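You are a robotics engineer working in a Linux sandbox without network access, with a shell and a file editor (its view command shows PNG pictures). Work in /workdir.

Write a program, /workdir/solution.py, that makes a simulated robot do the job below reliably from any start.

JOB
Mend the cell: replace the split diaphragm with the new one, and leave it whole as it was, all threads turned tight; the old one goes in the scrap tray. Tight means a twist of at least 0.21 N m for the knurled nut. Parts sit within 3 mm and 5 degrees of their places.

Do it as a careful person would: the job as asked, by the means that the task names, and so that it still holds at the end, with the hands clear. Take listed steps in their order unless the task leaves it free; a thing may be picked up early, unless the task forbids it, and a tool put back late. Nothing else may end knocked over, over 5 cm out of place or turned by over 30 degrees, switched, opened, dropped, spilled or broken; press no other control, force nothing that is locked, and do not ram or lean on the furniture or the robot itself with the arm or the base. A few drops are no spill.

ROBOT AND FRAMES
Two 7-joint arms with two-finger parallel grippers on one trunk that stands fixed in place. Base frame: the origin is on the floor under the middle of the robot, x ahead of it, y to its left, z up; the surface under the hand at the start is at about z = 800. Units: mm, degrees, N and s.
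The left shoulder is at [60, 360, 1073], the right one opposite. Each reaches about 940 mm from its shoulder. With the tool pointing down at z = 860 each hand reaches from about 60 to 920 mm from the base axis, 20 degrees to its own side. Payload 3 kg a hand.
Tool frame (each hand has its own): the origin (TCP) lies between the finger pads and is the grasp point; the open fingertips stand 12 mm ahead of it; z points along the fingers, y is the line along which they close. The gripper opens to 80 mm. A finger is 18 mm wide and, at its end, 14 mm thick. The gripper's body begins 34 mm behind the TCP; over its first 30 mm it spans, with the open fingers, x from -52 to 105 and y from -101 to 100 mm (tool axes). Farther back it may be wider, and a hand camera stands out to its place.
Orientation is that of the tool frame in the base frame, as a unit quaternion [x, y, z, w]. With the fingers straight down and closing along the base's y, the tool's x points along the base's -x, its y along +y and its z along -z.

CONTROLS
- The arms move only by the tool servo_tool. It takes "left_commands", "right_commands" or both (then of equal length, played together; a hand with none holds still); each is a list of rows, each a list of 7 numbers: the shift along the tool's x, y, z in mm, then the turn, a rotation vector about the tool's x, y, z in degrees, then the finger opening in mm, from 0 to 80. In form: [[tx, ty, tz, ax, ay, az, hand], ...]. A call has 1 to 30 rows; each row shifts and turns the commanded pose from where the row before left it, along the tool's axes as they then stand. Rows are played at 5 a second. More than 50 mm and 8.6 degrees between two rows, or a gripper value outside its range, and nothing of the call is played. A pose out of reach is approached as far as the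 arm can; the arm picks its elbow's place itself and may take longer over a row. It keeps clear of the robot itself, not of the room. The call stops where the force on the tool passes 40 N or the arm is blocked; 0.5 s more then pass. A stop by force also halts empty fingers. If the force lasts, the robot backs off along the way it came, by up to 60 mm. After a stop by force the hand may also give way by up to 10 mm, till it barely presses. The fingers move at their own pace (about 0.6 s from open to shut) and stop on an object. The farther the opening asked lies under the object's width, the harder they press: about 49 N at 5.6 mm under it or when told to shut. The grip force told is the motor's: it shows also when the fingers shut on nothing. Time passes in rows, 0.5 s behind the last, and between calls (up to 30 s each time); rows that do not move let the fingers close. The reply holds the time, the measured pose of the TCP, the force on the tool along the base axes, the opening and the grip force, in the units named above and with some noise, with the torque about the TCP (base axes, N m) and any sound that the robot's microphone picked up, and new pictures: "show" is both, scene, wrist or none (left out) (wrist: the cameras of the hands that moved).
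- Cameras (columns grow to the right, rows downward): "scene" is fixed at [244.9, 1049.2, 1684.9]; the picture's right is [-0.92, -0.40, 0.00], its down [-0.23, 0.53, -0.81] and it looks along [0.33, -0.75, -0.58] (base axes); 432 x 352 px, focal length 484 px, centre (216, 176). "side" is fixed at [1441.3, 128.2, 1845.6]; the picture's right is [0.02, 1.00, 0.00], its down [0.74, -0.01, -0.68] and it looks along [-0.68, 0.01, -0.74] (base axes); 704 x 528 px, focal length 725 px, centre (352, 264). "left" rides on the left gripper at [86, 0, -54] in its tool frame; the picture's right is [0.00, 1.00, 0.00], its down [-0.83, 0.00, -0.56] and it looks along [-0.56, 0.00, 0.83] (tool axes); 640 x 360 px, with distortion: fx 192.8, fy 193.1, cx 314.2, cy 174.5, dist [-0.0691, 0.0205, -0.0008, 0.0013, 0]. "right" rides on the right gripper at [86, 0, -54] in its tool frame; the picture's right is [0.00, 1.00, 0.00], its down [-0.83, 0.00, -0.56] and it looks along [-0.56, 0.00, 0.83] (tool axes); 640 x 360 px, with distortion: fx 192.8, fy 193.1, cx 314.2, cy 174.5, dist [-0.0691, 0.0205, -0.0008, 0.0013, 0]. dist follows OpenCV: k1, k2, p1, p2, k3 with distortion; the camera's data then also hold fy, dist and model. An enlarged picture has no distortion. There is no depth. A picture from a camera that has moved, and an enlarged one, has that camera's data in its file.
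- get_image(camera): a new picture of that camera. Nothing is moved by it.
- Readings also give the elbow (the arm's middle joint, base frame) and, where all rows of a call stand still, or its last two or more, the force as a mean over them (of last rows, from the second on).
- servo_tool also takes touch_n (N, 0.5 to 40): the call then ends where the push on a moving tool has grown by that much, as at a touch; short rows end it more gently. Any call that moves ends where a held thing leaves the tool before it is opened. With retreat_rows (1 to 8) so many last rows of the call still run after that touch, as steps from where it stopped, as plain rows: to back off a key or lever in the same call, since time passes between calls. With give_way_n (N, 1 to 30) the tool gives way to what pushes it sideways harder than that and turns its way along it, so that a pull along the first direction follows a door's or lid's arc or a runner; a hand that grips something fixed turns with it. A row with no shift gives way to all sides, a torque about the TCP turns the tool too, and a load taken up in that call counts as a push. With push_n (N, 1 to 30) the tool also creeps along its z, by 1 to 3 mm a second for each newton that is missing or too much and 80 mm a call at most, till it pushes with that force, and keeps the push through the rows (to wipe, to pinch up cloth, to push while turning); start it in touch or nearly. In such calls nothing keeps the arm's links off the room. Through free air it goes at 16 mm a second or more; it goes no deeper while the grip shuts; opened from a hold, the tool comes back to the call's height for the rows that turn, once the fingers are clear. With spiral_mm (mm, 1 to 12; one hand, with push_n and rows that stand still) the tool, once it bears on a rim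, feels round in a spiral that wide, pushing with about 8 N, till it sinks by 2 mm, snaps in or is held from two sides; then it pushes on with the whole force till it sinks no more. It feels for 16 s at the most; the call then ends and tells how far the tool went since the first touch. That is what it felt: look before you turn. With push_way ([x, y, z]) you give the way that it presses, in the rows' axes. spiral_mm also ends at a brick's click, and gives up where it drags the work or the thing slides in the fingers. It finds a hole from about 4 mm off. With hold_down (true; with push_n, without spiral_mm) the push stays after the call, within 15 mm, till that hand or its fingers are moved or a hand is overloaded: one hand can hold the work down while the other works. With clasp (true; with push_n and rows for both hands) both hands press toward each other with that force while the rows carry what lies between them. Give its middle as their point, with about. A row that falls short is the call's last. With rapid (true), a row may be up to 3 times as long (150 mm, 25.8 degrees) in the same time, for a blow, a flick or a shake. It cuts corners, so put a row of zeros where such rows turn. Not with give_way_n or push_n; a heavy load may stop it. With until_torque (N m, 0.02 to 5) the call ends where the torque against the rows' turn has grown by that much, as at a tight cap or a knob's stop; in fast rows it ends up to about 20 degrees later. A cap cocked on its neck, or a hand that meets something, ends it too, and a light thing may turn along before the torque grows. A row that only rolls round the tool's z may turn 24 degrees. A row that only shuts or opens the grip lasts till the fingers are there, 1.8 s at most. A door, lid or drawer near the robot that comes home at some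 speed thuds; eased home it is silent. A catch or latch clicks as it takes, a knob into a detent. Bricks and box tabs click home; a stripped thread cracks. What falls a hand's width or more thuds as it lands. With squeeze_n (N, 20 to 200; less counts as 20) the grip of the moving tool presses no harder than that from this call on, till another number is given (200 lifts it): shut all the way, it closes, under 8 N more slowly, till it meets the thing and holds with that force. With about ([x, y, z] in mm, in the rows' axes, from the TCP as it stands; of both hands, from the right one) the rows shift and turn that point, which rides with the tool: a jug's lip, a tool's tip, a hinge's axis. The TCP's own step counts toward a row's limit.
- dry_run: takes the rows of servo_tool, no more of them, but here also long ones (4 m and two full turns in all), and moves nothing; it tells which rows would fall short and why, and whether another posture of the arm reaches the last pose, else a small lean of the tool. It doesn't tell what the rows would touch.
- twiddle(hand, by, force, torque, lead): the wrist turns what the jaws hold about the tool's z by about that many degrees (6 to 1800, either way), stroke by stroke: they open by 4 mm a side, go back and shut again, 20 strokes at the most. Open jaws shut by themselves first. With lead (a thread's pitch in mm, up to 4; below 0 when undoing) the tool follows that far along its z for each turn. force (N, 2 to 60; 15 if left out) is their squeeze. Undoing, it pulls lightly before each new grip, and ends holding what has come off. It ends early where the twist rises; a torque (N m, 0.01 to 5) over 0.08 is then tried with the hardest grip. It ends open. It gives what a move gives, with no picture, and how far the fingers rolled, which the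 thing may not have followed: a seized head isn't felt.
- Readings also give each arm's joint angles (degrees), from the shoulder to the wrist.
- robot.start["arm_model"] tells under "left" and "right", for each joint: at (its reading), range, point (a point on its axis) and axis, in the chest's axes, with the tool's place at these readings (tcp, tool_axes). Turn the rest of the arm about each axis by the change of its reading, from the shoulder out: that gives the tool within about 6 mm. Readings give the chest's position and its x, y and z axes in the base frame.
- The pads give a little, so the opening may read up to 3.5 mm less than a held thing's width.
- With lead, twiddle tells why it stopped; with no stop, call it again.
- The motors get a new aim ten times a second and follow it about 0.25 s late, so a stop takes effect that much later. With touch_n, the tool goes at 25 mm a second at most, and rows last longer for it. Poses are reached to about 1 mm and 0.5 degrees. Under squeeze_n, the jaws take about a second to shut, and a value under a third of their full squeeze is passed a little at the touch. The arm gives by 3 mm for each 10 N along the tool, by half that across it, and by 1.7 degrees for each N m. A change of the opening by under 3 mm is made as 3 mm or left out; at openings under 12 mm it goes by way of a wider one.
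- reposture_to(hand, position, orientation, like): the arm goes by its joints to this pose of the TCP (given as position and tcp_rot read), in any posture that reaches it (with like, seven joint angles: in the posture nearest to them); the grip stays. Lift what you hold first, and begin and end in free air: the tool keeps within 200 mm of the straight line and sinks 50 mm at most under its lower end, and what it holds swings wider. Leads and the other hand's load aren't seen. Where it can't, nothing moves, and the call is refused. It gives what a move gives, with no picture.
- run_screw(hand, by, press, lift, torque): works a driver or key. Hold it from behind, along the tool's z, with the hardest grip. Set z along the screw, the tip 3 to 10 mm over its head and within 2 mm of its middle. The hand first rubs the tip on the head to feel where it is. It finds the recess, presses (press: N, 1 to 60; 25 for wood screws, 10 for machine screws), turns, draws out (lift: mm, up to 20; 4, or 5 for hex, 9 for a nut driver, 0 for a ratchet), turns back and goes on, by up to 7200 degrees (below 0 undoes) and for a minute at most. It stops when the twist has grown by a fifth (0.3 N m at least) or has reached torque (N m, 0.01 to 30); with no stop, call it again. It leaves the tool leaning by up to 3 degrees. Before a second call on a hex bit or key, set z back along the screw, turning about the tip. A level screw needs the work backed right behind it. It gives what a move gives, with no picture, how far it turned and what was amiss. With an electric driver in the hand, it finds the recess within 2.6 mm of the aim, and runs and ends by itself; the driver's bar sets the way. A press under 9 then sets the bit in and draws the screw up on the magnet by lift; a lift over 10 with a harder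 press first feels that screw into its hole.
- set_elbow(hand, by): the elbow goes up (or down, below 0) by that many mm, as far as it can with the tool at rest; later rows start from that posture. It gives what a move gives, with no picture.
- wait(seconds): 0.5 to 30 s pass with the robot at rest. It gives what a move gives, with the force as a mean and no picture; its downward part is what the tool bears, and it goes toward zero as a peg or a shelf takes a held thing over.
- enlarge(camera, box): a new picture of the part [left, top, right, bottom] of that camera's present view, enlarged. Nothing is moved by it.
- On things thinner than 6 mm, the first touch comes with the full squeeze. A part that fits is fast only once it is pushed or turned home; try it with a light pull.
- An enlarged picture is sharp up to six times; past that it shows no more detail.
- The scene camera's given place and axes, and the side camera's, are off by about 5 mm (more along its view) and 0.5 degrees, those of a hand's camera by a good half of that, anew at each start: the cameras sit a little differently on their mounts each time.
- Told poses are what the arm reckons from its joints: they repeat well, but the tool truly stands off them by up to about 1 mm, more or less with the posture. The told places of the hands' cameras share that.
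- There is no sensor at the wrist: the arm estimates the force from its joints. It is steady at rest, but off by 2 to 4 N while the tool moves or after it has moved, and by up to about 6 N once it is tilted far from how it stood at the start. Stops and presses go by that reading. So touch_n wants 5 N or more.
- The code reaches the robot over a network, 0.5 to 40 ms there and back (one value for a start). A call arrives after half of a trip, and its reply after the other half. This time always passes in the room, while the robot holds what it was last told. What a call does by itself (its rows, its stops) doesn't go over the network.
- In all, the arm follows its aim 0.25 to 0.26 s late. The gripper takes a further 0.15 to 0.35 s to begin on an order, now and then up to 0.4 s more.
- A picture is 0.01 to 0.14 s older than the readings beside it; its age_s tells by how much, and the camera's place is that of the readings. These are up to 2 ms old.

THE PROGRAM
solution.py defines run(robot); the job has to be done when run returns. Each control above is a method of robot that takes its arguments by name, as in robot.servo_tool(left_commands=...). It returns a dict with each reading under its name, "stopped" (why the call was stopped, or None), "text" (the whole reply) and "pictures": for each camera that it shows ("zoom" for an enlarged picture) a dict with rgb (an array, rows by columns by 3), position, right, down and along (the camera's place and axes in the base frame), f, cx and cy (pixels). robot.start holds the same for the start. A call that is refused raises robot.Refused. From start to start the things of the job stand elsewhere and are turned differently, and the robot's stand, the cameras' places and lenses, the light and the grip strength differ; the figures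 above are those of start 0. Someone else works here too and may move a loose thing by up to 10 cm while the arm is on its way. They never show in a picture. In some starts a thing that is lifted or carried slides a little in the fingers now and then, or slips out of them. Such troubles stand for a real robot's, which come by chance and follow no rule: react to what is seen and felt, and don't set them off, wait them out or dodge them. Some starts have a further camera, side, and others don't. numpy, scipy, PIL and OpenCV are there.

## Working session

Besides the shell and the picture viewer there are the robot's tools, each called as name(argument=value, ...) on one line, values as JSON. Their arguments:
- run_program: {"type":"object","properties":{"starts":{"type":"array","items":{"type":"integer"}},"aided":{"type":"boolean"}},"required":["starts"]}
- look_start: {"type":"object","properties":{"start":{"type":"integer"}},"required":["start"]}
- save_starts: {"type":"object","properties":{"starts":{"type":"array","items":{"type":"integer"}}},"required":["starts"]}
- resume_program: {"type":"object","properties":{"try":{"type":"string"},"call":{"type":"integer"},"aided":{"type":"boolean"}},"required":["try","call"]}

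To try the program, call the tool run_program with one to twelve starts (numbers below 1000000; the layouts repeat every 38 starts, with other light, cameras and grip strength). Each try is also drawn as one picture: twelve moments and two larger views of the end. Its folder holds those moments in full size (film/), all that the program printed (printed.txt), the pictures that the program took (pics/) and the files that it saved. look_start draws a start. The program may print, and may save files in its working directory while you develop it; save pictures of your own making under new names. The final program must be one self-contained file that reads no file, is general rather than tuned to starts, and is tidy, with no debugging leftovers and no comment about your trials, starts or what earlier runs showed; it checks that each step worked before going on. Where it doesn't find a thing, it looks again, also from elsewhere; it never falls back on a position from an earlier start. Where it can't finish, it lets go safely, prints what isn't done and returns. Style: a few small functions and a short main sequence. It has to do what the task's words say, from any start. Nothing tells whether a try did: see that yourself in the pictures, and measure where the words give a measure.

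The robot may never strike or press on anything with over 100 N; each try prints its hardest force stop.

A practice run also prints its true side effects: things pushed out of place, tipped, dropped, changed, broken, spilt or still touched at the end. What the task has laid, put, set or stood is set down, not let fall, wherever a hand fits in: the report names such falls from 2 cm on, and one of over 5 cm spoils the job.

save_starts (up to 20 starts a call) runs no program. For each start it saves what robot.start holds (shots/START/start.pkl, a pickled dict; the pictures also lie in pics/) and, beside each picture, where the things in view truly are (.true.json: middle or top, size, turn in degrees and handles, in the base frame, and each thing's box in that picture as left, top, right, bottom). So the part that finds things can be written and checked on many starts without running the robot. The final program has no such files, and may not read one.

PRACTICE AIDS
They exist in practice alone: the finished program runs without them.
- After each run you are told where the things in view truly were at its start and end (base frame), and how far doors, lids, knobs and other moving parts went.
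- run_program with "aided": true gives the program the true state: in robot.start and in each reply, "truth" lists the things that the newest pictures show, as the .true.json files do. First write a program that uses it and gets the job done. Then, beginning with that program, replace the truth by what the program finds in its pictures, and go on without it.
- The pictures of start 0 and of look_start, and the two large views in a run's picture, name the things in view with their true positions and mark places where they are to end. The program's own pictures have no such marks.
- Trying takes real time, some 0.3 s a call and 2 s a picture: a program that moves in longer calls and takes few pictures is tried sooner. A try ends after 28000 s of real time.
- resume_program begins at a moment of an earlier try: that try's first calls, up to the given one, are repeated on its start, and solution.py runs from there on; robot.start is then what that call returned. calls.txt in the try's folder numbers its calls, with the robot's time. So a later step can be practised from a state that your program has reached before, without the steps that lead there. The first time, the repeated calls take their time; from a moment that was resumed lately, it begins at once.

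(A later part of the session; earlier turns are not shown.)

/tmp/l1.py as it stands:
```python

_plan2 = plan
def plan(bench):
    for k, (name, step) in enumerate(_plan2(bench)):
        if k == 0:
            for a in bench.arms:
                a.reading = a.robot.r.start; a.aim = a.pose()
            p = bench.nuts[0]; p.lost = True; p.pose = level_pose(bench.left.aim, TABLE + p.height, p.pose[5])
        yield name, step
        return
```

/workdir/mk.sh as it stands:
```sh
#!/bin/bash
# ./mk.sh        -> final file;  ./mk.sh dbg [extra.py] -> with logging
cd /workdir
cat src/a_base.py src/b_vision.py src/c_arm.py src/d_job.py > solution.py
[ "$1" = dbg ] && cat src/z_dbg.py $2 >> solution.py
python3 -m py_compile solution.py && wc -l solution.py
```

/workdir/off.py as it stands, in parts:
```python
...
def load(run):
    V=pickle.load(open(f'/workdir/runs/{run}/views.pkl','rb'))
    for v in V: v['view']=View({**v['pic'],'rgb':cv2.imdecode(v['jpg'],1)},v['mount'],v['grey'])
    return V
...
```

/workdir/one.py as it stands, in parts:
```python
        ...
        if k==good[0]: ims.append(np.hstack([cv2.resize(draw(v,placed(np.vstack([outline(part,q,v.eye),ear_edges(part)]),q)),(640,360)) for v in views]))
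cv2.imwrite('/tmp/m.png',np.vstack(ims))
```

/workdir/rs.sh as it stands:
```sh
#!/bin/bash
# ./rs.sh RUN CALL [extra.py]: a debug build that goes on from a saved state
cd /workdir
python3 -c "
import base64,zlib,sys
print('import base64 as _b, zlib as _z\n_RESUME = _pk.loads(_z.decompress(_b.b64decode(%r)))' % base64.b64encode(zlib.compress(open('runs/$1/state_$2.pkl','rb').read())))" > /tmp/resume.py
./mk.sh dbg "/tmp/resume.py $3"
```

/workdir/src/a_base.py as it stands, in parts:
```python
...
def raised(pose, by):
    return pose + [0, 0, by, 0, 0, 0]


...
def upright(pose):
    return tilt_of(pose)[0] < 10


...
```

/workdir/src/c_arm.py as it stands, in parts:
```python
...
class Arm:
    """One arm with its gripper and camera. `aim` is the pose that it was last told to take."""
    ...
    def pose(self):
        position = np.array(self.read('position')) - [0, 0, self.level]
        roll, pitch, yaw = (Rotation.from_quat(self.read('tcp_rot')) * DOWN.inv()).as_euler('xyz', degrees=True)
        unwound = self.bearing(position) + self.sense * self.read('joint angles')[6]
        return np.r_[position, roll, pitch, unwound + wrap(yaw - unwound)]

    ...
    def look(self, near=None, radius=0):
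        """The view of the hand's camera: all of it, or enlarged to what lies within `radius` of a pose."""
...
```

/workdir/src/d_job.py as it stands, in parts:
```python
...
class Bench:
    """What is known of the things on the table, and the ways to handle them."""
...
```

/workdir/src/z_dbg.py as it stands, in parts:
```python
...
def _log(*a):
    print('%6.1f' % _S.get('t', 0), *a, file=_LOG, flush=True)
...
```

run_program(starts=[3800,3802,3807,3808,3809,3812,3813,3819,3820,3829,3833,3837])

```text
start 3800: the program ran to its end; ended at 896 s after 515 calls; force stops 0; side effects: none; picture: runs/042_start3800/film.png
truly, at the start (base frame, mm): new diaphragm middle [762.0, 31.0, 805.0], turned 168.0 degrees; clamp flange middle [743.0, 154.0, 869.0], turned -93.0 degrees; knurled nut middle [783.0, 151.0, 876.0], turned -93.0 degrees; knurled nut middle [700.0, 109.0, 876.0], turned -93.0 degrees; knurled nut middle [705.0, 203.0, 876.0], turned -93.0 degrees; split diaphragm middle [729.0, 154.0, 852.0], turned -93.0 degrees; scrap tray top [590.0, -39.0, 803.0], turned 157.0 degrees; scrap tray middle [590.0, -39.0, 815.0], turned 157.0 degrees
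truly, at the end (base frame, mm): new diaphragm middle [729.0, 154.0, 852.0], turned -117.0 degrees; clamp flange middle [742.0, 153.0, 869.0], turned -93.0 degrees; knurled nut middle [783.0, 151.0, 876.0], turned -64.0 degrees; knurled nut middle [700.0, 109.0, 876.0], turned -70.0 degrees; knurled nut middle [705.0, 203.0, 876.0], turned -65.0 degrees; split diaphragm middle [590.0, -39.0, 809.0], turned -143.0 degrees; scrap tray top [591.0, -40.0, 803.0], turned 157.0 degrees; retest tray middle [624.0, -486.0, 817.0], turned -95.0 degrees
A nut is tight: it withstood 0.40 N m.
A nut is tight: it withstood 0.43 N m.
A nut is tight: it withstood 0.40 N m.
The cell is mended.

start 3802: the program ran to its end; ended at 906 s after 524 calls; force stops 0; side effects: none; picture: runs/042_start3802/film.png
truly, at the start (base frame, mm): new diaphragm middle [672.0, 82.0, 805.0], turned 119.0 degrees; clamp flange middle [771.0, 225.0, 869.0], turned -83.0 degrees; knurled nut middle [811.0, 230.0, 876.0], turned -83.0 degrees; knurled nut middle [737.0, 174.0, 876.0], turned -83.0 degrees; knurled nut middle [726.0, 266.0, 876.0], turned -83.0 degrees; split diaphragm middle [758.0, 223.0, 852.0], turned -83.0 degrees; scrap tray top [787.0, -46.0, 803.0], turned -178.0 degrees; scrap tray middle [787.0, -46.0, 815.0], turned -178.0 degrees
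truly, at the end (base frame, mm): new diaphragm middle [758.0, 223.0, 852.0], turned 164.0 degrees; clamp flange middle [771.0, 224.0, 869.0], turned -83.0 degrees; knurled nut middle [811.0, 230.0, 876.0], turned -57.0 degrees; knurled nut middle [737.0, 174.0, 876.0], turned -66.0 degrees; knurled nut middle [726.0, 266.0, 876.0], turned -57.0 degrees; split diaphragm middle [788.0, -45.0, 809.0], turned -59.0 degrees; scrap tray top [787.0, -47.0, 803.0], turned -178.0 degrees
A try to fit the new diaphragm failed: the new diaphragm is not where it was expected.
A nut is tight: it withstood 0.48 N m.
A nut is tight: it withstood 0.42 N m.
A nut is tight: it withstood 0.44 N m.
The cell is mended.

start 3807: the program ran to its end; ended at 888 s after 526 calls; force stops 0; side effects: none; picture: runs/042_start3807/film.png
truly, at the start (base frame, mm): new diaphragm middle [864.0, 149.0, 805.0], turned 16.0 degrees; clamp flange middle [796.0, 294.0, 869.0], turned -83.0 degrees; knurled nut middle [836.0, 299.0, 876.0], turned -83.0 degrees; knurled nut middle [761.0, 243.0, 876.0], turned -83.0 degrees; knurled nut middle [750.0, 336.0, 876.0], turned -83.0 degrees; split diaphragm middle [783.0, 293.0, 852.0], turned -83.0 degrees; scrap tray top [692.0, 34.0, 803.0], turned -20.0 degrees; scrap tray middle [692.0, 34.0, 815.0], turned -20.0 degrees
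truly, at the end (base frame, mm): new diaphragm middle [783.0, 293.0, 852.0], turned -17.0 degrees; clamp flange middle [796.0, 294.0, 869.0], turned -83.0 degrees; knurled nut middle [836.0, 299.0, 876.0], turned -53.0 degrees; knurled nut middle [761.0, 243.0, 876.0], turned -60.0 degrees; knurled nut middle [750.0, 336.0, 876.0], turned -40.0 degrees; split diaphragm middle [690.0, 34.0, 809.0], turned -147.0 degrees; scrap tray top [692.0, 34.0, 803.0], turned -20.0 degrees
A nut is tight: it withstood 0.42 N m.
A nut is tight: it withstood 0.40 N m.
A nut is tight: it withstood 0.39 N m.
The cell is mended.

start 3808: the program ran to its end; ended at 889 s after 515 calls; force stops 0; side effects: none; picture: runs/042_start3808/film.png
truly, at the start (base frame, mm): new diaphragm middle [760.0, 81.0, 805.0], turned 66.0 degrees; clamp flange middle [655.0, 111.0, 869.0], turned -90.0 degrees; knurled nut middle [695.0, 111.0, 876.0], turned -90.0 degrees; knurled nut middle [614.0, 64.0, 876.0], turned -90.0 degrees; knurled nut middle [615.0, 158.0, 876.0], turned -90.0 degrees; split diaphragm middle [641.0, 111.0, 852.0], turned -90.0 degrees; scrap tray top [620.0, -219.0, 803.0], turned -90.0 degrees; scrap tray middle [620.0, -219.0, 815.0], turned -90.0 degrees; leaflet middle [926.0, 10.0, 933.0], turned -90.0 degrees
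truly, at the end (base frame, mm): new diaphragm middle [641.0, 111.0, 852.0], turned -4.0 degrees; clamp flange middle [655.0, 110.0, 869.0], turned -90.0 degrees; knurled nut middle [695.0, 111.0, 876.0], turned -69.0 degrees; knurled nut middle [614.0, 64.0, 876.0], turned -68.0 degrees; knurled nut middle [615.0, 158.0, 876.0], turned -70.0 degrees; split diaphragm middle [620.0, -218.0, 809.0], turned -91.0 degrees; scrap tray top [620.0, -219.0, 803.0], turned -90.0 degrees; retest tray middle [569.0, -534.0, 817.0], turned -92.0 degrees
truly, parts that move: lab balance tare button slides from 0 (shut) to 2 (open) mm: -0 at the start, -0 to -0 on the way, -0 at the end
A nut is tight: it withstood 0.41 N m.
A nut is tight: it withstood 0.41 N m.
A nut is tight: it withstood 0.41 N m.
The cell is mended.

start 3809: the program ran to its end; ended at 1035 s after 622 calls; force stops 0; side effects: none; picture: runs/042_start3809/film.png
truly, at the start (base frame, mm): new diaphragm middle [784.0, -139.0, 805.0], turned 30.0 degrees; clamp flange middle [763.0, 44.0, 869.0], turned -93.0 degrees; knurled nut middle [804.0, 41.0, 876.0], turned -93.0 degrees; knurled nut middle [720.0, -1.0, 876.0], turned -93.0 degrees; knurled nut middle [725.0, 92.0, 876.0], turned -93.0 degrees; split diaphragm middle [750.0, 44.0, 852.0], turned -93.0 degrees; scrap tray top [711.0, -284.0, 803.0], turned -93.0 degrees; scrap tray middle [711.0, -284.0, 815.0], turned -93.0 degrees
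truly, at the end (base frame, mm): new diaphragm middle [750.0, 44.0, 852.0], turned 30.0 degrees; clamp flange middle [762.0, 44.0, 869.0], turned -93.0 degrees; knurled nut middle [804.0, 41.0, 876.0], turned 8.0 degrees; knurled nut middle [720.0, -1.0, 876.0], turned -68.0 degrees; knurled nut middle [725.0, 92.0, 876.0], turned -62.0 degrees; split diaphragm middle [712.0, -284.0, 809.0], turned -99.0 degrees; scrap tray top [712.0, -284.0, 803.0], turned -93.0 degrees; retest tray middle [644.0, -596.0, 817.0], turned -95.0 degrees
truly, parts that move: lab balance tare button slides from 0 (shut) to 2 (open) mm: -0 at the start, -0 to -0 on the way, -0 at the end
A nut is tight: it withstood 0.40 N m.
A nut is tight: it withstood 0.46 N m.
A nut is tight: it withstood 0.46 N m.
The cell is mended.

start 3812: the program ran to its end; ended at 1711 s after 833 calls; force stops 0; side effects: none; picture: runs/042_start3812/film.png
truly, at the start (base frame, mm): new diaphragm middle [667.0, -98.0, 805.0], turned 60.0 degrees; clamp flange middle [645.0, 67.0, 869.0], turned -87.0 degrees; knurled nut middle [686.0, 69.0, 876.0], turned -87.0 degrees; knurled nut middle [607.0, 18.0, 876.0], turned -87.0 degrees; knurled nut middle [603.0, 112.0, 876.0], turned -87.0 degrees; split diaphragm middle [632.0, 66.0, 852.0], turned -87.0 degrees; scrap tray top [506.0, -115.0, 803.0], turned 64.0 degrees; scrap tray middle [506.0, -115.0, 815.0], turned 64.0 degrees; leaflet middle [832.0, 136.0, 933.0], turned -87.0 degrees
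truly, at the end (base frame, mm): new diaphragm middle [632.0, 67.0, 852.0], turned 86.0 degrees; clamp flange middle [645.0, 66.0, 869.0], turned -87.0 degrees; knurled nut middle [686.0, 69.0, 876.0], turned -64.0 degrees; knurled nut middle [607.0, 18.0, 876.0], turned -62.0 degrees; knurled nut middle [603.0, 112.0, 876.0], turned -66.0 degrees; split diaphragm middle [507.0, -114.0, 809.0], turned -119.0 degrees; scrap tray top [506.0, -115.0, 803.0], turned 64.0 degrees; retest tray middle [590.0, -581.0, 817.0], turned -89.0 degrees
truly, parts that move: lab balance tare button slides from 0 (shut) to 2 (open) mm: -0 at the start, -0 to -0 on the way, -0 at the end
A try to lay the nut aside failed: the nut slipped out of the fingers.
A try to fit the new diaphragm failed: the new diaphragm does not sit right.
A try to fit the new diaphragm failed: the new diaphragm has moved.
A try to fit the new diaphragm failed: the new diaphragm has moved.
A try to fit the new diaphragm failed: the new diaphragm has moved.
A try to screw a nut on failed: no grip on the nut suits its place.
A try to screw a nut on failed: the nut slipped out of the fingers.
A try to screw a nut on failed: the nut slipped out of the fingers.
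A nut is tight: it withstood 0.44 N m.
A nut is tight: it withstood 0.43 N m.
A nut is tight: it withstood 0.51 N m.
The cell is mended.

start 3813: the program ran to its end; ended at 994 s after 572 calls; force stops 0; side effects: none; picture: runs/042_start3813/film.png
truly, at the start (base frame, mm): new diaphragm middle [828.0, -98.0, 805.0], turned 167.0 degrees; clamp flange middle [711.0, 103.0, 869.0], turned -91.0 degrees; knurled nut middle [752.0, 103.0, 876.0], turned -91.0 degrees; knurled nut middle [670.0, 57.0, 876.0], turned -91.0 degrees; knurled nut middle [671.0, 150.0, 876.0], turned -91.0 degrees; split diaphragm middle [698.0, 103.0, 852.0], turned -91.0 degrees; scrap tray top [579.0, -166.0, 803.0], turned -179.0 degrees; scrap tray middle [579.0, -166.0, 815.0], turned -179.0 degrees
truly, at the end (base frame, mm): new diaphragm middle [697.0, 103.0, 852.0], turned -115.0 degrees; clamp flange middle [711.0, 103.0, 869.0], turned -91.0 degrees; knurled nut middle [752.0, 103.0, 876.0], turned -69.0 degrees; knurled nut middle [670.0, 57.0, 876.0], turned -77.0 degrees; knurled nut middle [671.0, 150.0, 876.0], turned -73.0 degrees; split diaphragm middle [578.0, -165.0, 809.0], turned -118.0 degrees; scrap tray top [579.0, -166.0, 803.0], turned -179.0 degrees; retest tray middle [619.0, -541.0, 817.0], turned -93.0 degrees
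A nut is tight: it withstood 0.49 N m.
A nut is tight: it withstood 0.42 N m.
A nut is tight: it withstood 0.42 N m.
The cell is mended.

start 3819: the program ran to its end; ended at 1037 s after 570 calls; force stops 0; side effects: none; picture: runs/042_start3819/film.png
truly, at the start (base frame, mm): new diaphragm middle [806.0, -14.0, 805.0], turned 27.0 degrees; clamp flange middle [726.0, 160.0, 869.0], turned -89.0 degrees; knurled nut middle [766.0, 161.0, 876.0], turned -89.0 degrees; knurled nut middle [686.0, 113.0, 876.0], turned -89.0 degrees; knurled nut middle [684.0, 206.0, 876.0], turned -89.0 degrees; split diaphragm middle [712.0, 160.0, 852.0], turned -89.0 degrees; scrap tray top [663.0, -60.0, 803.0], turned 159.0 degrees; scrap tray middle [663.0, -60.0, 815.0], turned 159.0 degrees
truly, at the end (base frame, mm): new diaphragm middle [712.0, 160.0, 852.0], turned 101.0 degrees; clamp flange middle [725.0, 160.0, 869.0], turned -89.0 degrees; knurled nut middle [766.0, 161.0, 876.0], turned 55.0 degrees; knurled nut middle [686.0, 113.0, 876.0], turned -74.0 degrees; knurled nut middle [684.0, 206.0, 876.0], turned -88.0 degrees; split diaphragm middle [663.0, -60.0, 809.0], turned -149.0 degrees; scrap tray top [663.0, -60.0, 803.0], turned 159.0 degrees; retest tray middle [654.0, -486.0, 817.0], turned -91.0 degrees
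A try to lay the nut aside failed: the nut slipped out of the fingers.
A try to fit the new diaphragm failed: the new diaphragm is not where it was expected.
A nut is tight: it withstood 0.44 N m.
A nut is tight: it withstood 0.45 N m.
A nut is tight: it withstood 0.45 N m.
The cell is mended.

start 3820: the program ran to its end; ended at 921 s after 528 calls; force stops 0; side effects: none; picture: runs/042_start3820/film.png
truly, at the start (base frame, mm): new diaphragm middle [683.0, 108.0, 805.0], turned 130.0 degrees; clamp flange middle [761.0, 234.0, 869.0], turned -88.0 degrees; knurled nut middle [802.0, 235.0, 876.0], turned -88.0 degrees; knurled nut middle [723.0, 185.0, 876.0], turned -88.0 degrees; knurled nut middle [719.0, 279.0, 876.0], turned -88.0 degrees; split diaphragm middle [748.0, 233.0, 852.0], turned -88.0 degrees; scrap tray top [813.0, 44.0, 803.0], turned -6.0 degrees; scrap tray middle [813.0, 44.0, 815.0], turned -6.0 degrees
truly, at the end (base frame, mm): new diaphragm middle [748.0, 233.0, 852.0], turned 59.0 degrees; clamp flange middle [762.0, 233.0, 869.0], turned -88.0 degrees; knurled nut middle [802.0, 235.0, 876.0], turned -48.0 degrees; knurled nut middle [723.0, 185.0, 876.0], turned -54.0 degrees; knurled nut middle [719.0, 279.0, 876.0], turned -55.0 degrees; split diaphragm middle [813.0, 43.0, 809.0], turned -71.0 degrees; scrap tray top [814.0, 44.0, 803.0], turned -6.0 degrees
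A try to undo a nut failed: the nut slipped out of the fingers.
A nut is tight: it withstood 0.40 N m.
A nut is tight: it withstood 0.42 N m.
A nut is tight: it withstood 0.45 N m.
The cell is mended.

start 3829: the program ran to its end; ended at 957 s after 548 calls; force stops 0; side effects: none; picture: runs/042_start3829/film.png
truly, at the start (base frame, mm): new diaphragm middle [719.0, 19.0, 805.0], turned 24.0 degrees; clamp flange middle [766.0, 174.0, 869.0], turned -91.0 degrees; knurled nut middle [807.0, 173.0, 876.0], turned -91.0 degrees; knurled nut middle [725.0, 128.0, 876.0], turned -91.0 degrees; knurled nut middle [726.0, 221.0, 876.0], turned -91.0 degrees; split diaphragm middle [753.0, 174.0, 852.0], turned -91.0 degrees; scrap tray top [727.0, -155.0, 803.0], turned -91.0 degrees; scrap tray middle [727.0, -155.0, 815.0], turned -91.0 degrees
truly, at the end (base frame, mm): new diaphragm middle [752.0, 174.0, 852.0], turned 86.0 degrees; clamp flange middle [766.0, 174.0, 869.0], turned -91.0 degrees; knurled nut middle [807.0, 173.0, 876.0], turned -63.0 degrees; knurled nut middle [725.0, 128.0, 876.0], turned -72.0 degrees; knurled nut middle [726.0, 221.0, 876.0], turned -65.0 degrees; split diaphragm middle [730.0, -154.0, 809.0], turned -116.0 degrees; scrap tray top [728.0, -155.0, 803.0], turned -91.0 degrees; retest tray middle [672.0, -470.0, 817.0], turned -93.0 degrees
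truly, parts that move: lab balance tare button slides from 0 (shut) to 2 (open) mm: -0 at the start, -0 to -0 on the way, -0 at the end
A nut is tight: it withstood 0.37 N m.
A nut is tight: it withstood 0.38 N m.
A nut is tight: it withstood 0.41 N m.
The cell is mended.

start 3833: the program ran to its end; ended at 877 s after 516 calls; force stops 0; side effects: none; picture: runs/042_start3833/film.png
truly, at the start (base frame, mm): new diaphragm middle [767.0, 153.0, 805.0], turned -7.0 degrees; clamp flange middle [661.0, 60.0, 869.0], turned -90.0 degrees; knurled nut middle [702.0, 60.0, 876.0], turned -90.0 degrees; knurled nut middle [620.0, 13.0, 876.0], turned -90.0 degrees; knurled nut middle [621.0, 107.0, 876.0], turned -90.0 degrees; split diaphragm middle [648.0, 60.0, 852.0], turned -90.0 degrees; scrap tray top [626.0, -270.0, 803.0], turned -90.0 degrees; scrap tray middle [626.0, -270.0, 815.0], turned -90.0 degrees
truly, at the end (base frame, mm): new diaphragm middle [648.0, 60.0, 852.0], turned 0.0 degrees; clamp flange middle [661.0, 59.0, 869.0], turned -90.0 degrees; knurled nut middle [702.0, 60.0, 876.0], turned -69.0 degrees; knurled nut middle [620.0, 13.0, 876.0], turned -75.0 degrees; knurled nut middle [621.0, 107.0, 876.0], turned -77.0 degrees; split diaphragm middle [624.0, -270.0, 809.0], turned -93.0 degrees; scrap tray top [627.0, -270.0, 803.0], turned -90.0 degrees; retest tray middle [574.0, -585.0, 817.0], turned -92.0 degrees
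truly, parts that move: lab balance tare button slides from 0 (shut) to 2 (open) mm: -0 at the start, -0 to -0 on the way, -0 at the end
A nut is tight: it withstood 0.49 N m.
A nut is tight: it withstood 0.41 N m.
A nut is tight: it withstood 0.42 N m.
The cell is mended.

start 3837: the program ran to its end; ended at 1015 s after 640 calls; force stops 0; side effects: none; picture: runs/042_start3837/film.png
truly, at the start (base frame, mm): new diaphragm middle [604.0, -85.0, 805.0], turned -174.0 degrees; clamp flange middle [745.0, -4.0, 869.0], turned -96.0 degrees; knurled nut middle [786.0, -9.0, 876.0], turned -96.0 degrees; knurled nut middle [700.0, -46.0, 876.0], turned -96.0 degrees; knurled nut middle [711.0, 46.0, 876.0], turned -96.0 degrees; split diaphragm middle [732.0, -3.0, 852.0], turned -96.0 degrees; scrap tray top [704.0, -287.0, 803.0], turned 12.0 degrees; scrap tray middle [704.0, -287.0, 815.0], turned 12.0 degrees
truly, at the end (base frame, mm): new diaphragm middle [732.0, -3.0, 852.0], turned -170.0 degrees; clamp flange middle [746.0, -5.0, 869.0], turned -96.0 degrees; knurled nut middle [786.0, -9.0, 876.0], turned -7.0 degrees; knurled nut middle [700.0, -46.0, 876.0], turned -74.0 degrees; knurled nut middle [711.0, 46.0, 876.0], turned -80.0 degrees; split diaphragm middle [704.0, -287.0, 809.0], turned -171.0 degrees; scrap tray top [704.0, -286.0, 803.0], turned 12.0 degrees; retest tray middle [591.0, -636.0, 817.0], turned -98.0 degrees
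truly, parts that move: lab balance tare button slides from 0 (shut) to 2 (open) mm: -0 at the start, -0 to -0 on the way, -0 at the end
A try to fit the new diaphragm failed: the new diaphragm does not come free.
A try to tighten a nut failed: a nut does not come tight.
A nut is tight: it withstood 0.52 N m.
A nut is tight: it withstood 0.40 N m.
A nut is tight: it withstood 0.48 N m.
The cell is mended.
```

```bash
cd /workdir; cmp solution.py runs/042_start3812/solution.py && echo same; ls runs/042_start3812/pics | wc -l; ls runs/042_start3812/pics | head -8; head -5 runs/042_start3812/calls.txt | cut -c1-250; wc -l runs/042_start3812/calls.txt
```

```text
same
206
000_left.json
000_left.png
000_right.json
000_right.png
000_scene.json
000_scene.png
000_side.json
000_side.png
1 3.6 s servo_tool
2 5.9 s servo_tool
3 5.9 s get_image
4 8.3 s servo_tool
5 8.3 s enlarge
833 runs/042_start3812/calls.txt
```

View /workdir/runs/042_start3812/film.png

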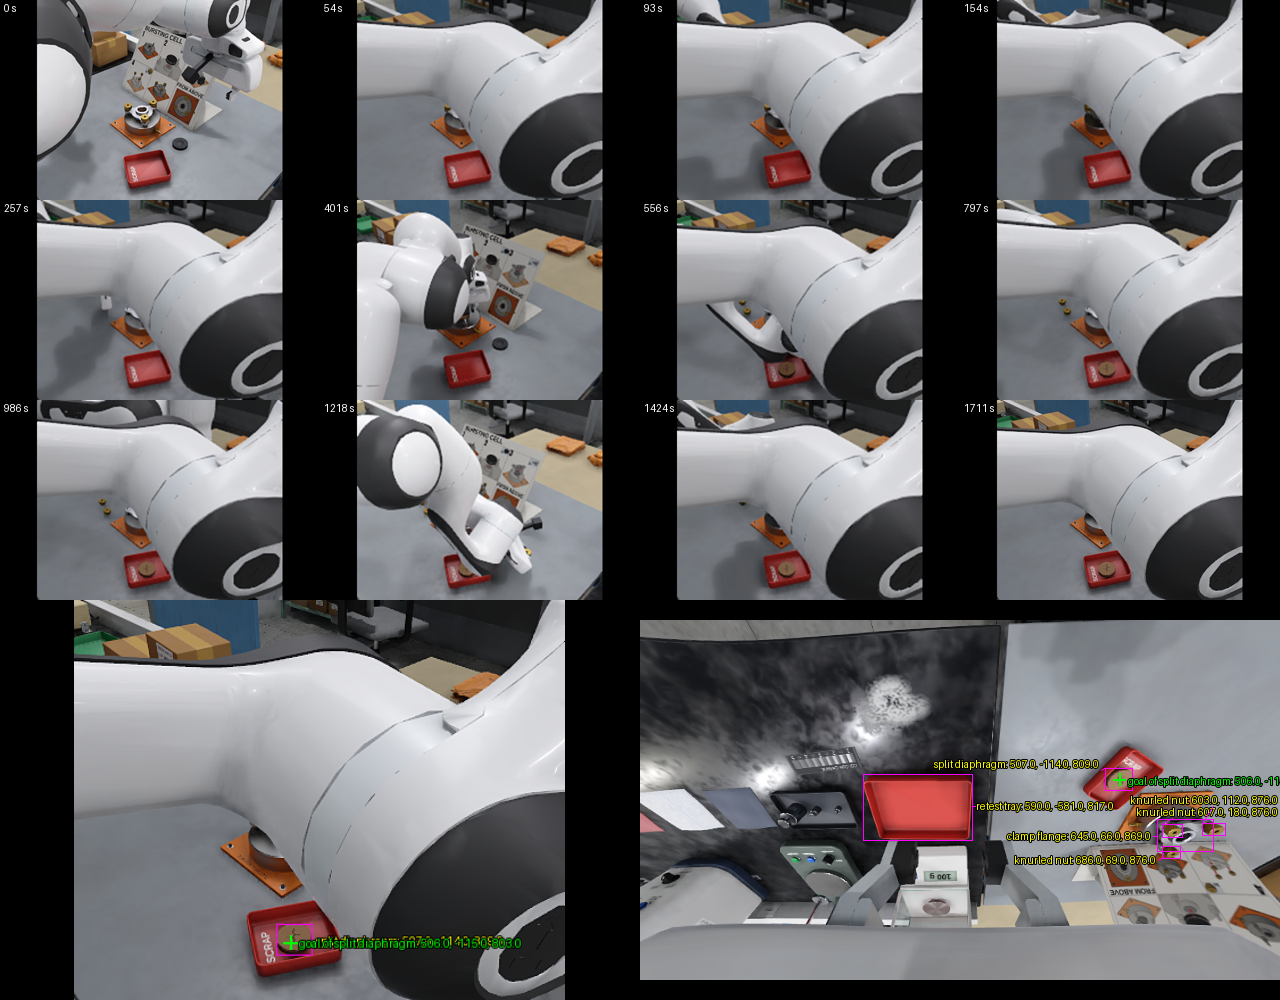

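```bash
cd /workdir && cat > pm.py <<'E'
# python3 pm.py RUN FROM TO [cols w]: montage of the program's own pictures between two calls
import sys,glob,cv2,numpy as np,os
run,a,b=sys.argv[1],int(sys.argv[2]),int(sys.argv[3]); c=int(sys.argv[4]) if len(sys.argv)>4 else 6; w=int(sys.argv[5]) if len(sys.argv)>5 else 320
calls=[l.split() for l in open(f'runs/{run}/calls.txt') if l.split()[-1] in('get_image','enlarge')]
files=[f for f in sorted(glob.glob(f'runs/{run}/pics/*.png')) if not os.path.basename(f).startswith('000')]
assert len(calls)==len(files),(len(calls),len(files))
ims=[]
for k,f in zip(calls,files):
    if a<=int(k[0])<=b:
        im=cv2.resize(cv2.imread(f),(w,w*9//16),interpolation=cv2.INTER_AREA); cv2.putText(im,'#%s %ss %s'%(k[0],k[1],os.path.basename(f)[:3]),(3,14),0,0.5,(0,255,255),2); ims.append(im)
while len(ims)%c: ims.append(ims[0]*0)
cv2.imwrite('/tmp/m.png',np.vstack([np.hstack(ims[i:i+c]) for i in range(0,len(ims),c)])); print(len(ims))
E
python3 pm.py 042_start3812 215 400; cp /tmp/m.png /tmp/m1.png; python3 pm.py 042_start3812 401 660
```

```text
36
36
```

View /tmp/m1.png

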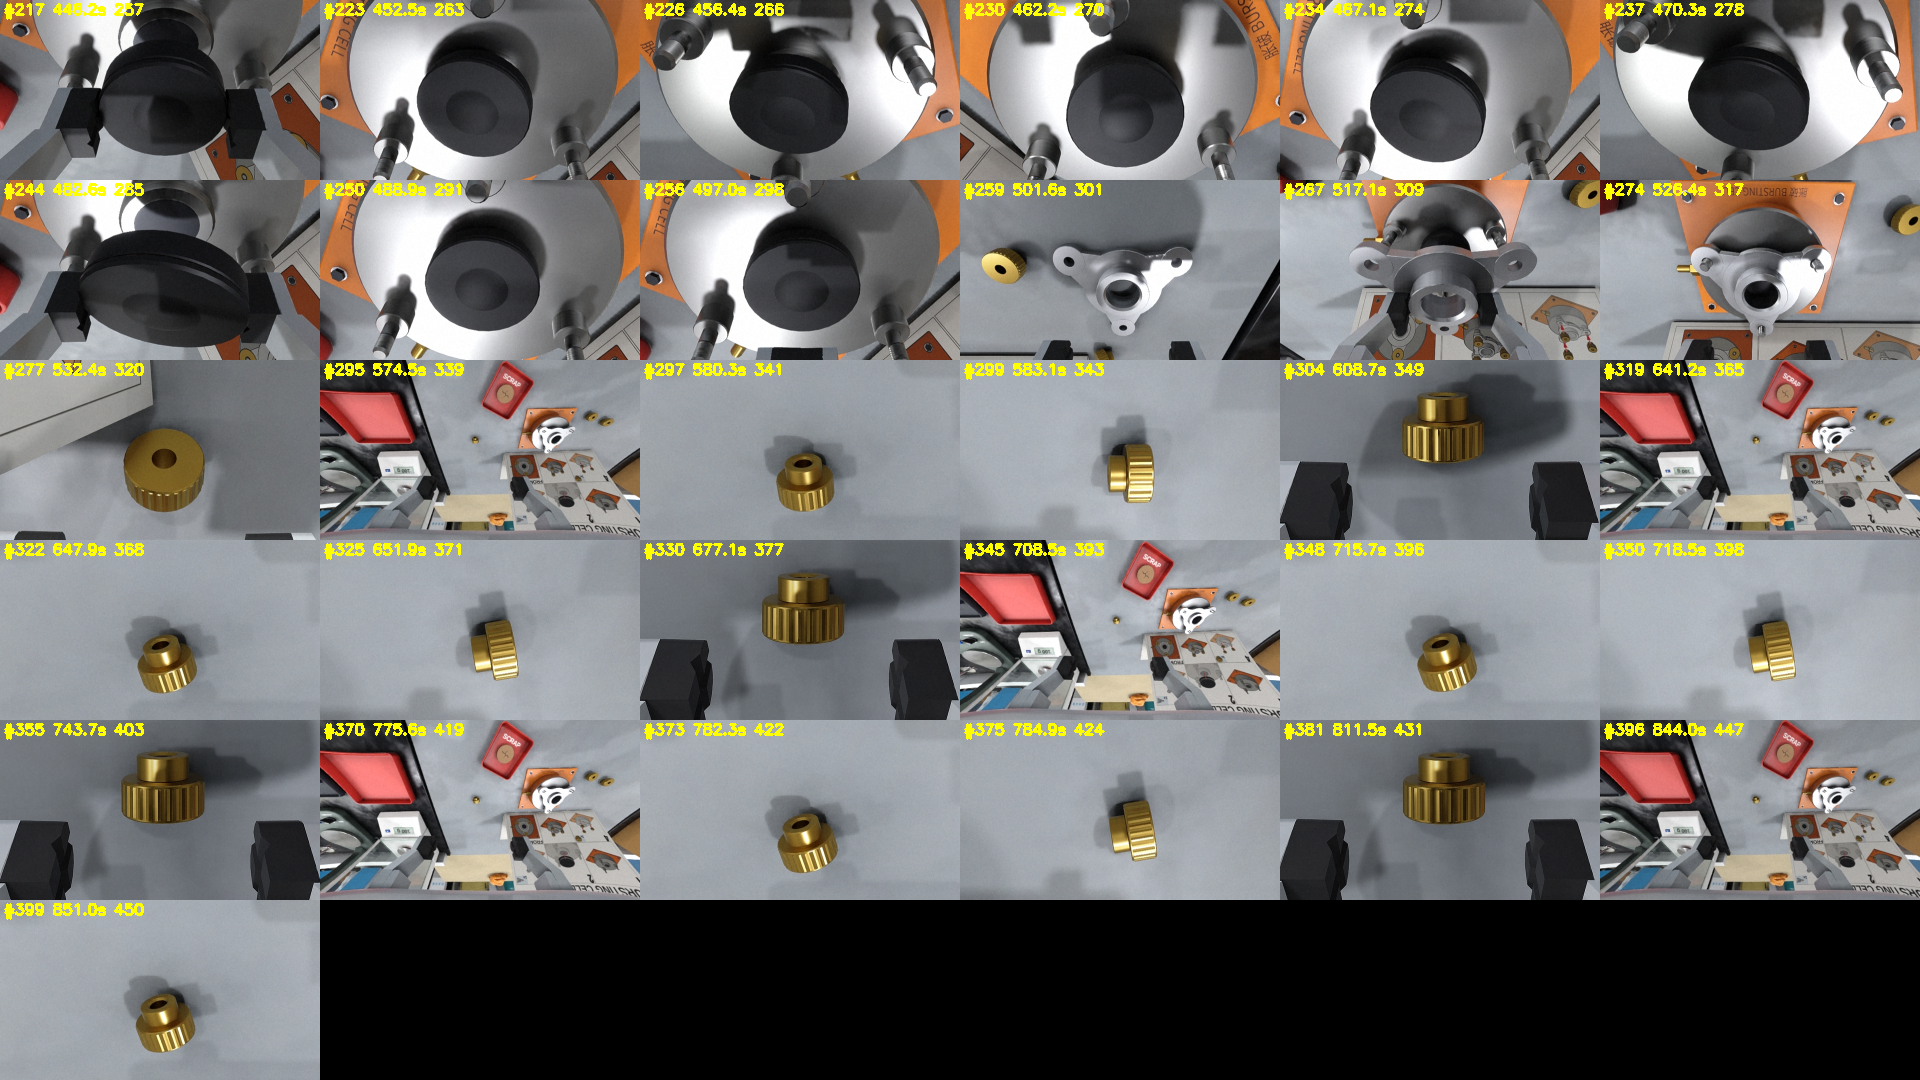

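View /tmp/m.png

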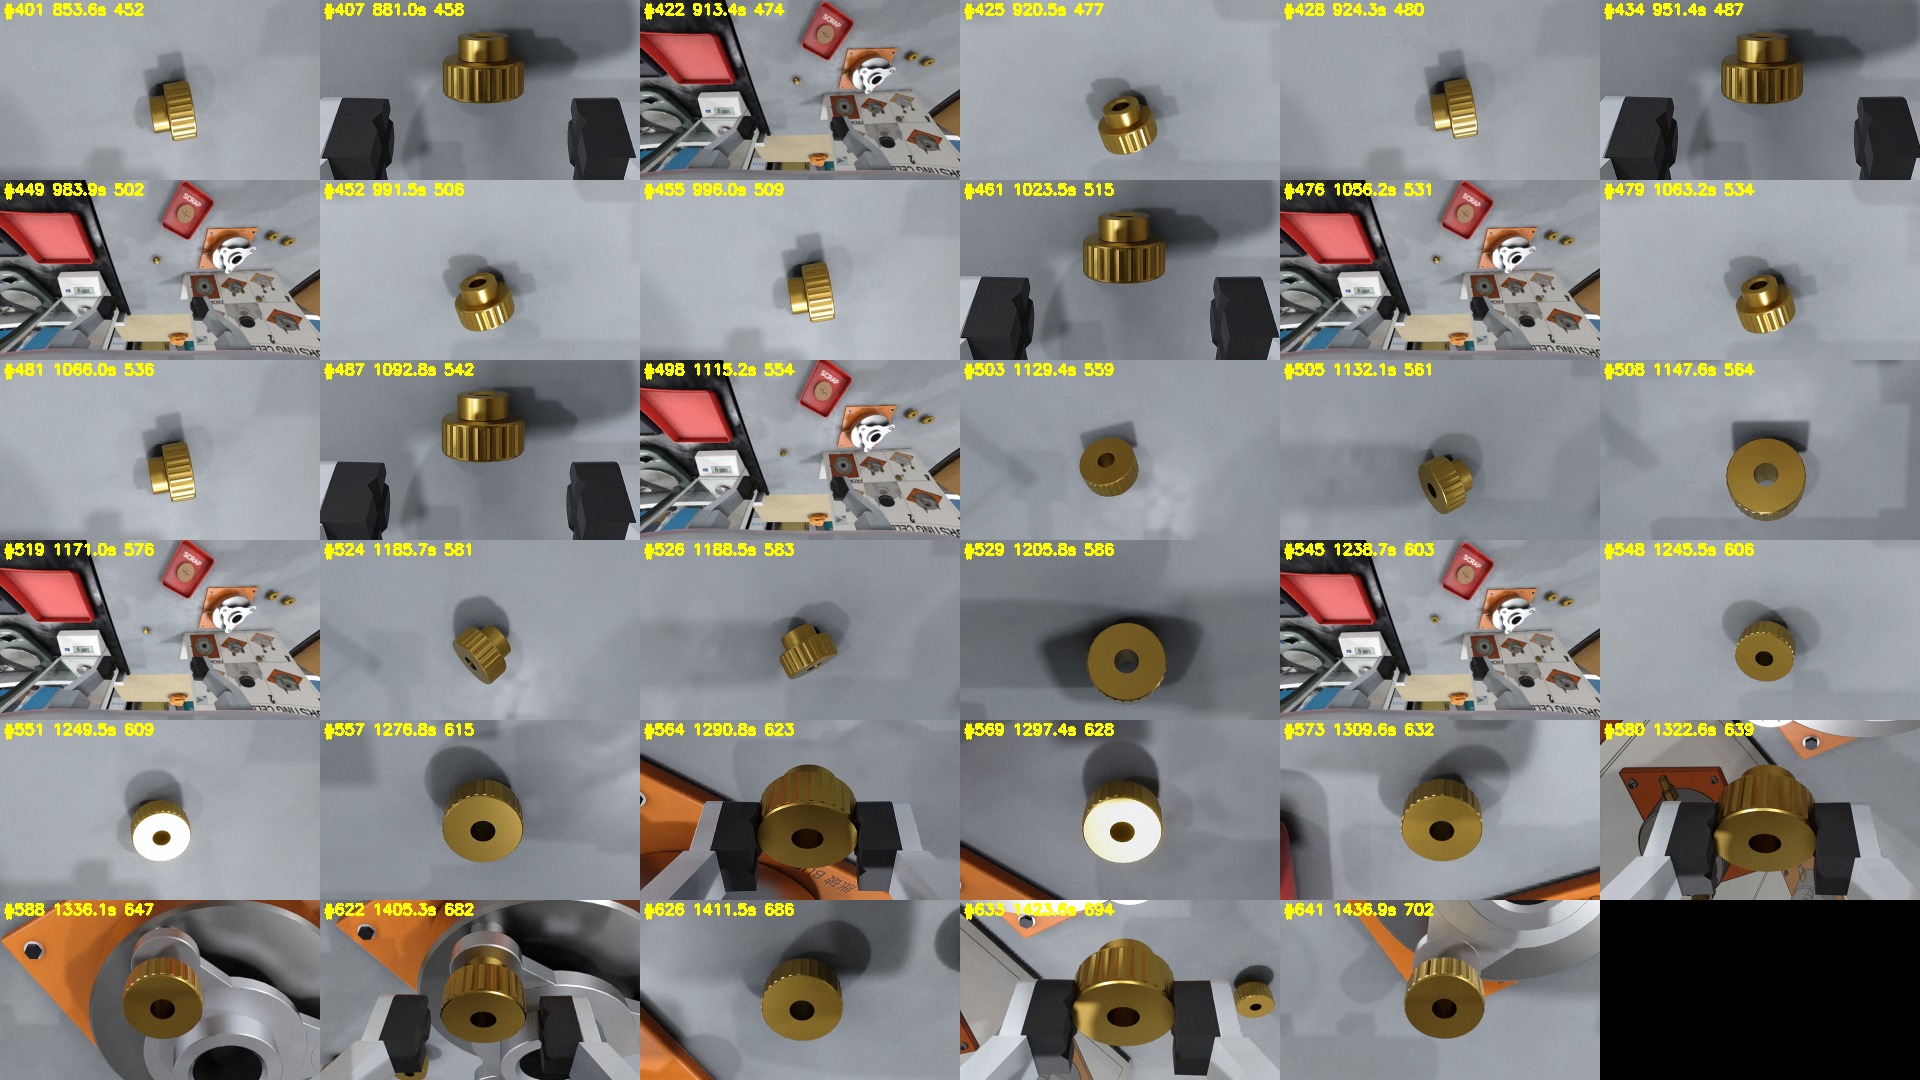

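```bash
cd /workdir && sed -n 299,320p runs/042_start3812/calls.txt | tr '\n' ';'; cat > /tmp/x.py <<'E'

_rel = Arm.release
def _rel2(s):
    if s.load and not upright(s.load.pose):
        s.look(raised(s.pose(), 10), 40); _log('TRUTH before release', s.pose(), [(t['centre'], t['tilt']) for t in _S.get('truth') or [] if 'centre' in t and np.linalg.norm(t['centre'] - s.pose()[:3]) < 50])
        _rel(s)
        s.look(raised(s.pose(), 10), 40); _log('TRUTH after release', [(t['centre'], t['tilt']) for t in _S.get('truth') or [] if 'centre' in t and np.linalg.norm(t['centre'] - s.pose()[:3]) < 50])
    else: _rel(s)
Arm.release = _rel2
_plan0 = _plan
def _plan(bench): return islice(_plan0(bench), 13)
E
cp /tmp/x.py exp_rel.py; ./mk.sh dbg exp_rel.py
```

```text
299 583.1 s enlarge;300 600.5 s servo_tool;301 602.4 s servo_tool;302 607.4 s servo_tool;303 608.7 s servo_tool;304 608.7 s enlarge;305 611.5 s servo_tool;306 612.8 s servo_tool;307 613.7 s servo_tool;308 614.8 s servo_tool;309 617.2 s servo_tool;310 621.1 s servo_tool;311 623.0 s servo_tool;312 625.1 s servo_tool;313 626.2 s servo_tool;314 628.3 s servo_tool;315 629.0 s servo_tool;316 630.9 s servo_tool;317 635.8 s servo_tool;318 641.2 s servo_tool;319 641.2 s get_image;320 642.5 s set_elbow;1430 solution.py
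```

run_program(starts=[3812], aided=true)

```text
start 3812: the program ran to its end; ended at 616 s after 307 calls; force stops 0; side effects: none; picture: runs/043_start3812/film.png
truly, at the start (base frame, mm): new diaphragm middle [667.0, -98.0, 805.0], turned 60.0 degrees; clamp flange middle [645.0, 67.0, 869.0], turned -87.0 degrees; knurled nut middle [686.0, 69.0, 876.0], turned -87.0 degrees; knurled nut middle [607.0, 18.0, 876.0], turned -87.0 degrees; knurled nut middle [603.0, 112.0, 876.0], turned -87.0 degrees; split diaphragm middle [632.0, 66.0, 852.0], turned -87.0 degrees; scrap tray top [506.0, -115.0, 803.0], turned 64.0 degrees; scrap tray middle [506.0, -115.0, 815.0], turned 64.0 degrees; leaflet middle [832.0, 136.0, 933.0], turned -87.0 degrees
truly, at the end (base frame, mm): new diaphragm middle [631.0, 66.0, 852.0], turned 93.0 degrees; clamp flange middle [645.0, 66.0, 869.0], turned -87.0 degrees; knurled nut middle [686.0, 69.0, 876.0], turned -52.0 degrees; knurled nut middle [638.0, 213.0, 810.0], turned -164.0 degrees; knurled nut middle [591.0, 286.0, 810.0], turned -115.0 degrees; split diaphragm middle [506.0, -115.0, 809.0], turned -119.0 degrees; scrap tray top [506.0, -115.0, 803.0], turned 64.0 degrees; retest tray middle [590.0, -581.0, 817.0], turned -89.0 degrees
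A try to lay the nut aside failed: the nut slipped out of the fingers.
The cell is mended.
```

```bash
cd /workdir && grep "=====" runs/043_start3812/log.txt | tail -2; n=$(grep "===== screw" runs/043_start3812/log.txt | head -1 | awk '{print $NF}'); cat > /tmp/stop3.py <<'E'

_su = Bench.stand_up
def _su2(s, part):
    _S['su'] = _S.get('su', 0) + 1
    if _S['su'] > 2: raise RuntimeError('enough')
    return _su(s, part)
Bench.stand_up = _su2
E
./rs.sh 043_start3812 $n "exp_rel.py /tmp/l1.py /tmp/stop3.py"
```

```text
 470.6 ===== fit the flange call 232
 499.0 ===== screw a nut on call 249
1449 solution.py
```

resume_program(try="042_start3812", call=294, aided=true)

```text
start 3812: the program ran to its end; ended at 733 s after 65 calls; force stops 0; side effects: none; picture: runs/044_start3812/film.png
truly, at the start (base frame, mm): new diaphragm middle [667.0, -98.0, 805.0], turned 60.0 degrees; clamp flange middle [645.0, 67.0, 869.0], turned -87.0 degrees; knurled nut middle [686.0, 69.0, 876.0], turned -87.0 degrees; knurled nut middle [607.0, 18.0, 876.0], turned -87.0 degrees; knurled nut middle [603.0, 112.0, 876.0], turned -87.0 degrees; split diaphragm middle [632.0, 66.0, 852.0], turned -87.0 degrees; scrap tray top [506.0, -115.0, 803.0], turned 64.0 degrees; scrap tray middle [506.0, -115.0, 815.0], turned 64.0 degrees; leaflet middle [832.0, 136.0, 933.0], turned -87.0 degrees
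truly, at the end (base frame, mm): new diaphragm middle [632.0, 67.0, 852.0], turned 86.0 degrees; clamp flange middle [645.0, 66.0, 869.0], turned -87.0 degrees; knurled nut middle [671.0, -207.0, 813.0], turned -76.0 degrees; knurled nut middle [592.0, 286.0, 810.0], turned -104.0 degrees; knurled nut middle [572.0, 216.0, 810.0], turned -134.0 degrees; split diaphragm middle [507.0, -114.0, 809.0], turned -119.0 degrees; scrap tray top [506.0, -115.0, 803.0], turned 64.0 degrees; scrap tray middle [506.0, -115.0, 815.0], turned 64.0 degrees; leaflet middle [833.0, 136.0, 933.0], turned -87.0 degrees; retest tray middle [590.0, -581.0, 817.0], turned -89.0 degrees
truly, parts that move: lab balance tare button slides from 0 (shut) to 2 (open) mm: -0 at the start, -0 to -0 on the way, -0 at the end
Traceback (most recent call last):
  File "solution.py", line 1417, in run
    try: _run(robot)
         ~~~~^^^^^^^
  File "solution.py", line 1332, in run
    undone = next((name for name, step in plan(bench) if not attempt(robot, name, step)), None)
  File "solution.py", line 1332, in <genexpr>
    undone = next((name for name, step in plan(bench) if not attempt(robot, name, step)), None)
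                                                             ~~~~~~~^^^^^^^^^^^^^^^^^^^
  File "solution.py", line 1305, in attempt
    step()
    ~~~~^^
  File "solution.py", line 1406, in logged
    try: return step()
                ~~~~^^
  File "solution.py", line 1239, in screw_on
    self.start_nut(nut, stud)
    ~~~~~~~~~~~~~~^^^^^^^^^^^
  File "solution.py", line 1228, in start_nut
    self.fetch(nut, loose, [arm], [-grip[4]])
    ~~~~~~~~~~^^^^^^^^^^^^^^^^^^^^^^^^^^^^^^^
  File "solution.py", line 1103, in fetch
    self.stand_up(part)
    ~~~~~~~~~~~~~^^^^^^
  File "solution.py", line 1447, in _su2
    if _S['su'] > 2: raise RuntimeError('enough')
                     ^^^^^^^^^^^^^^^^^^^^^^^^^^^^
RuntimeError: enough
```

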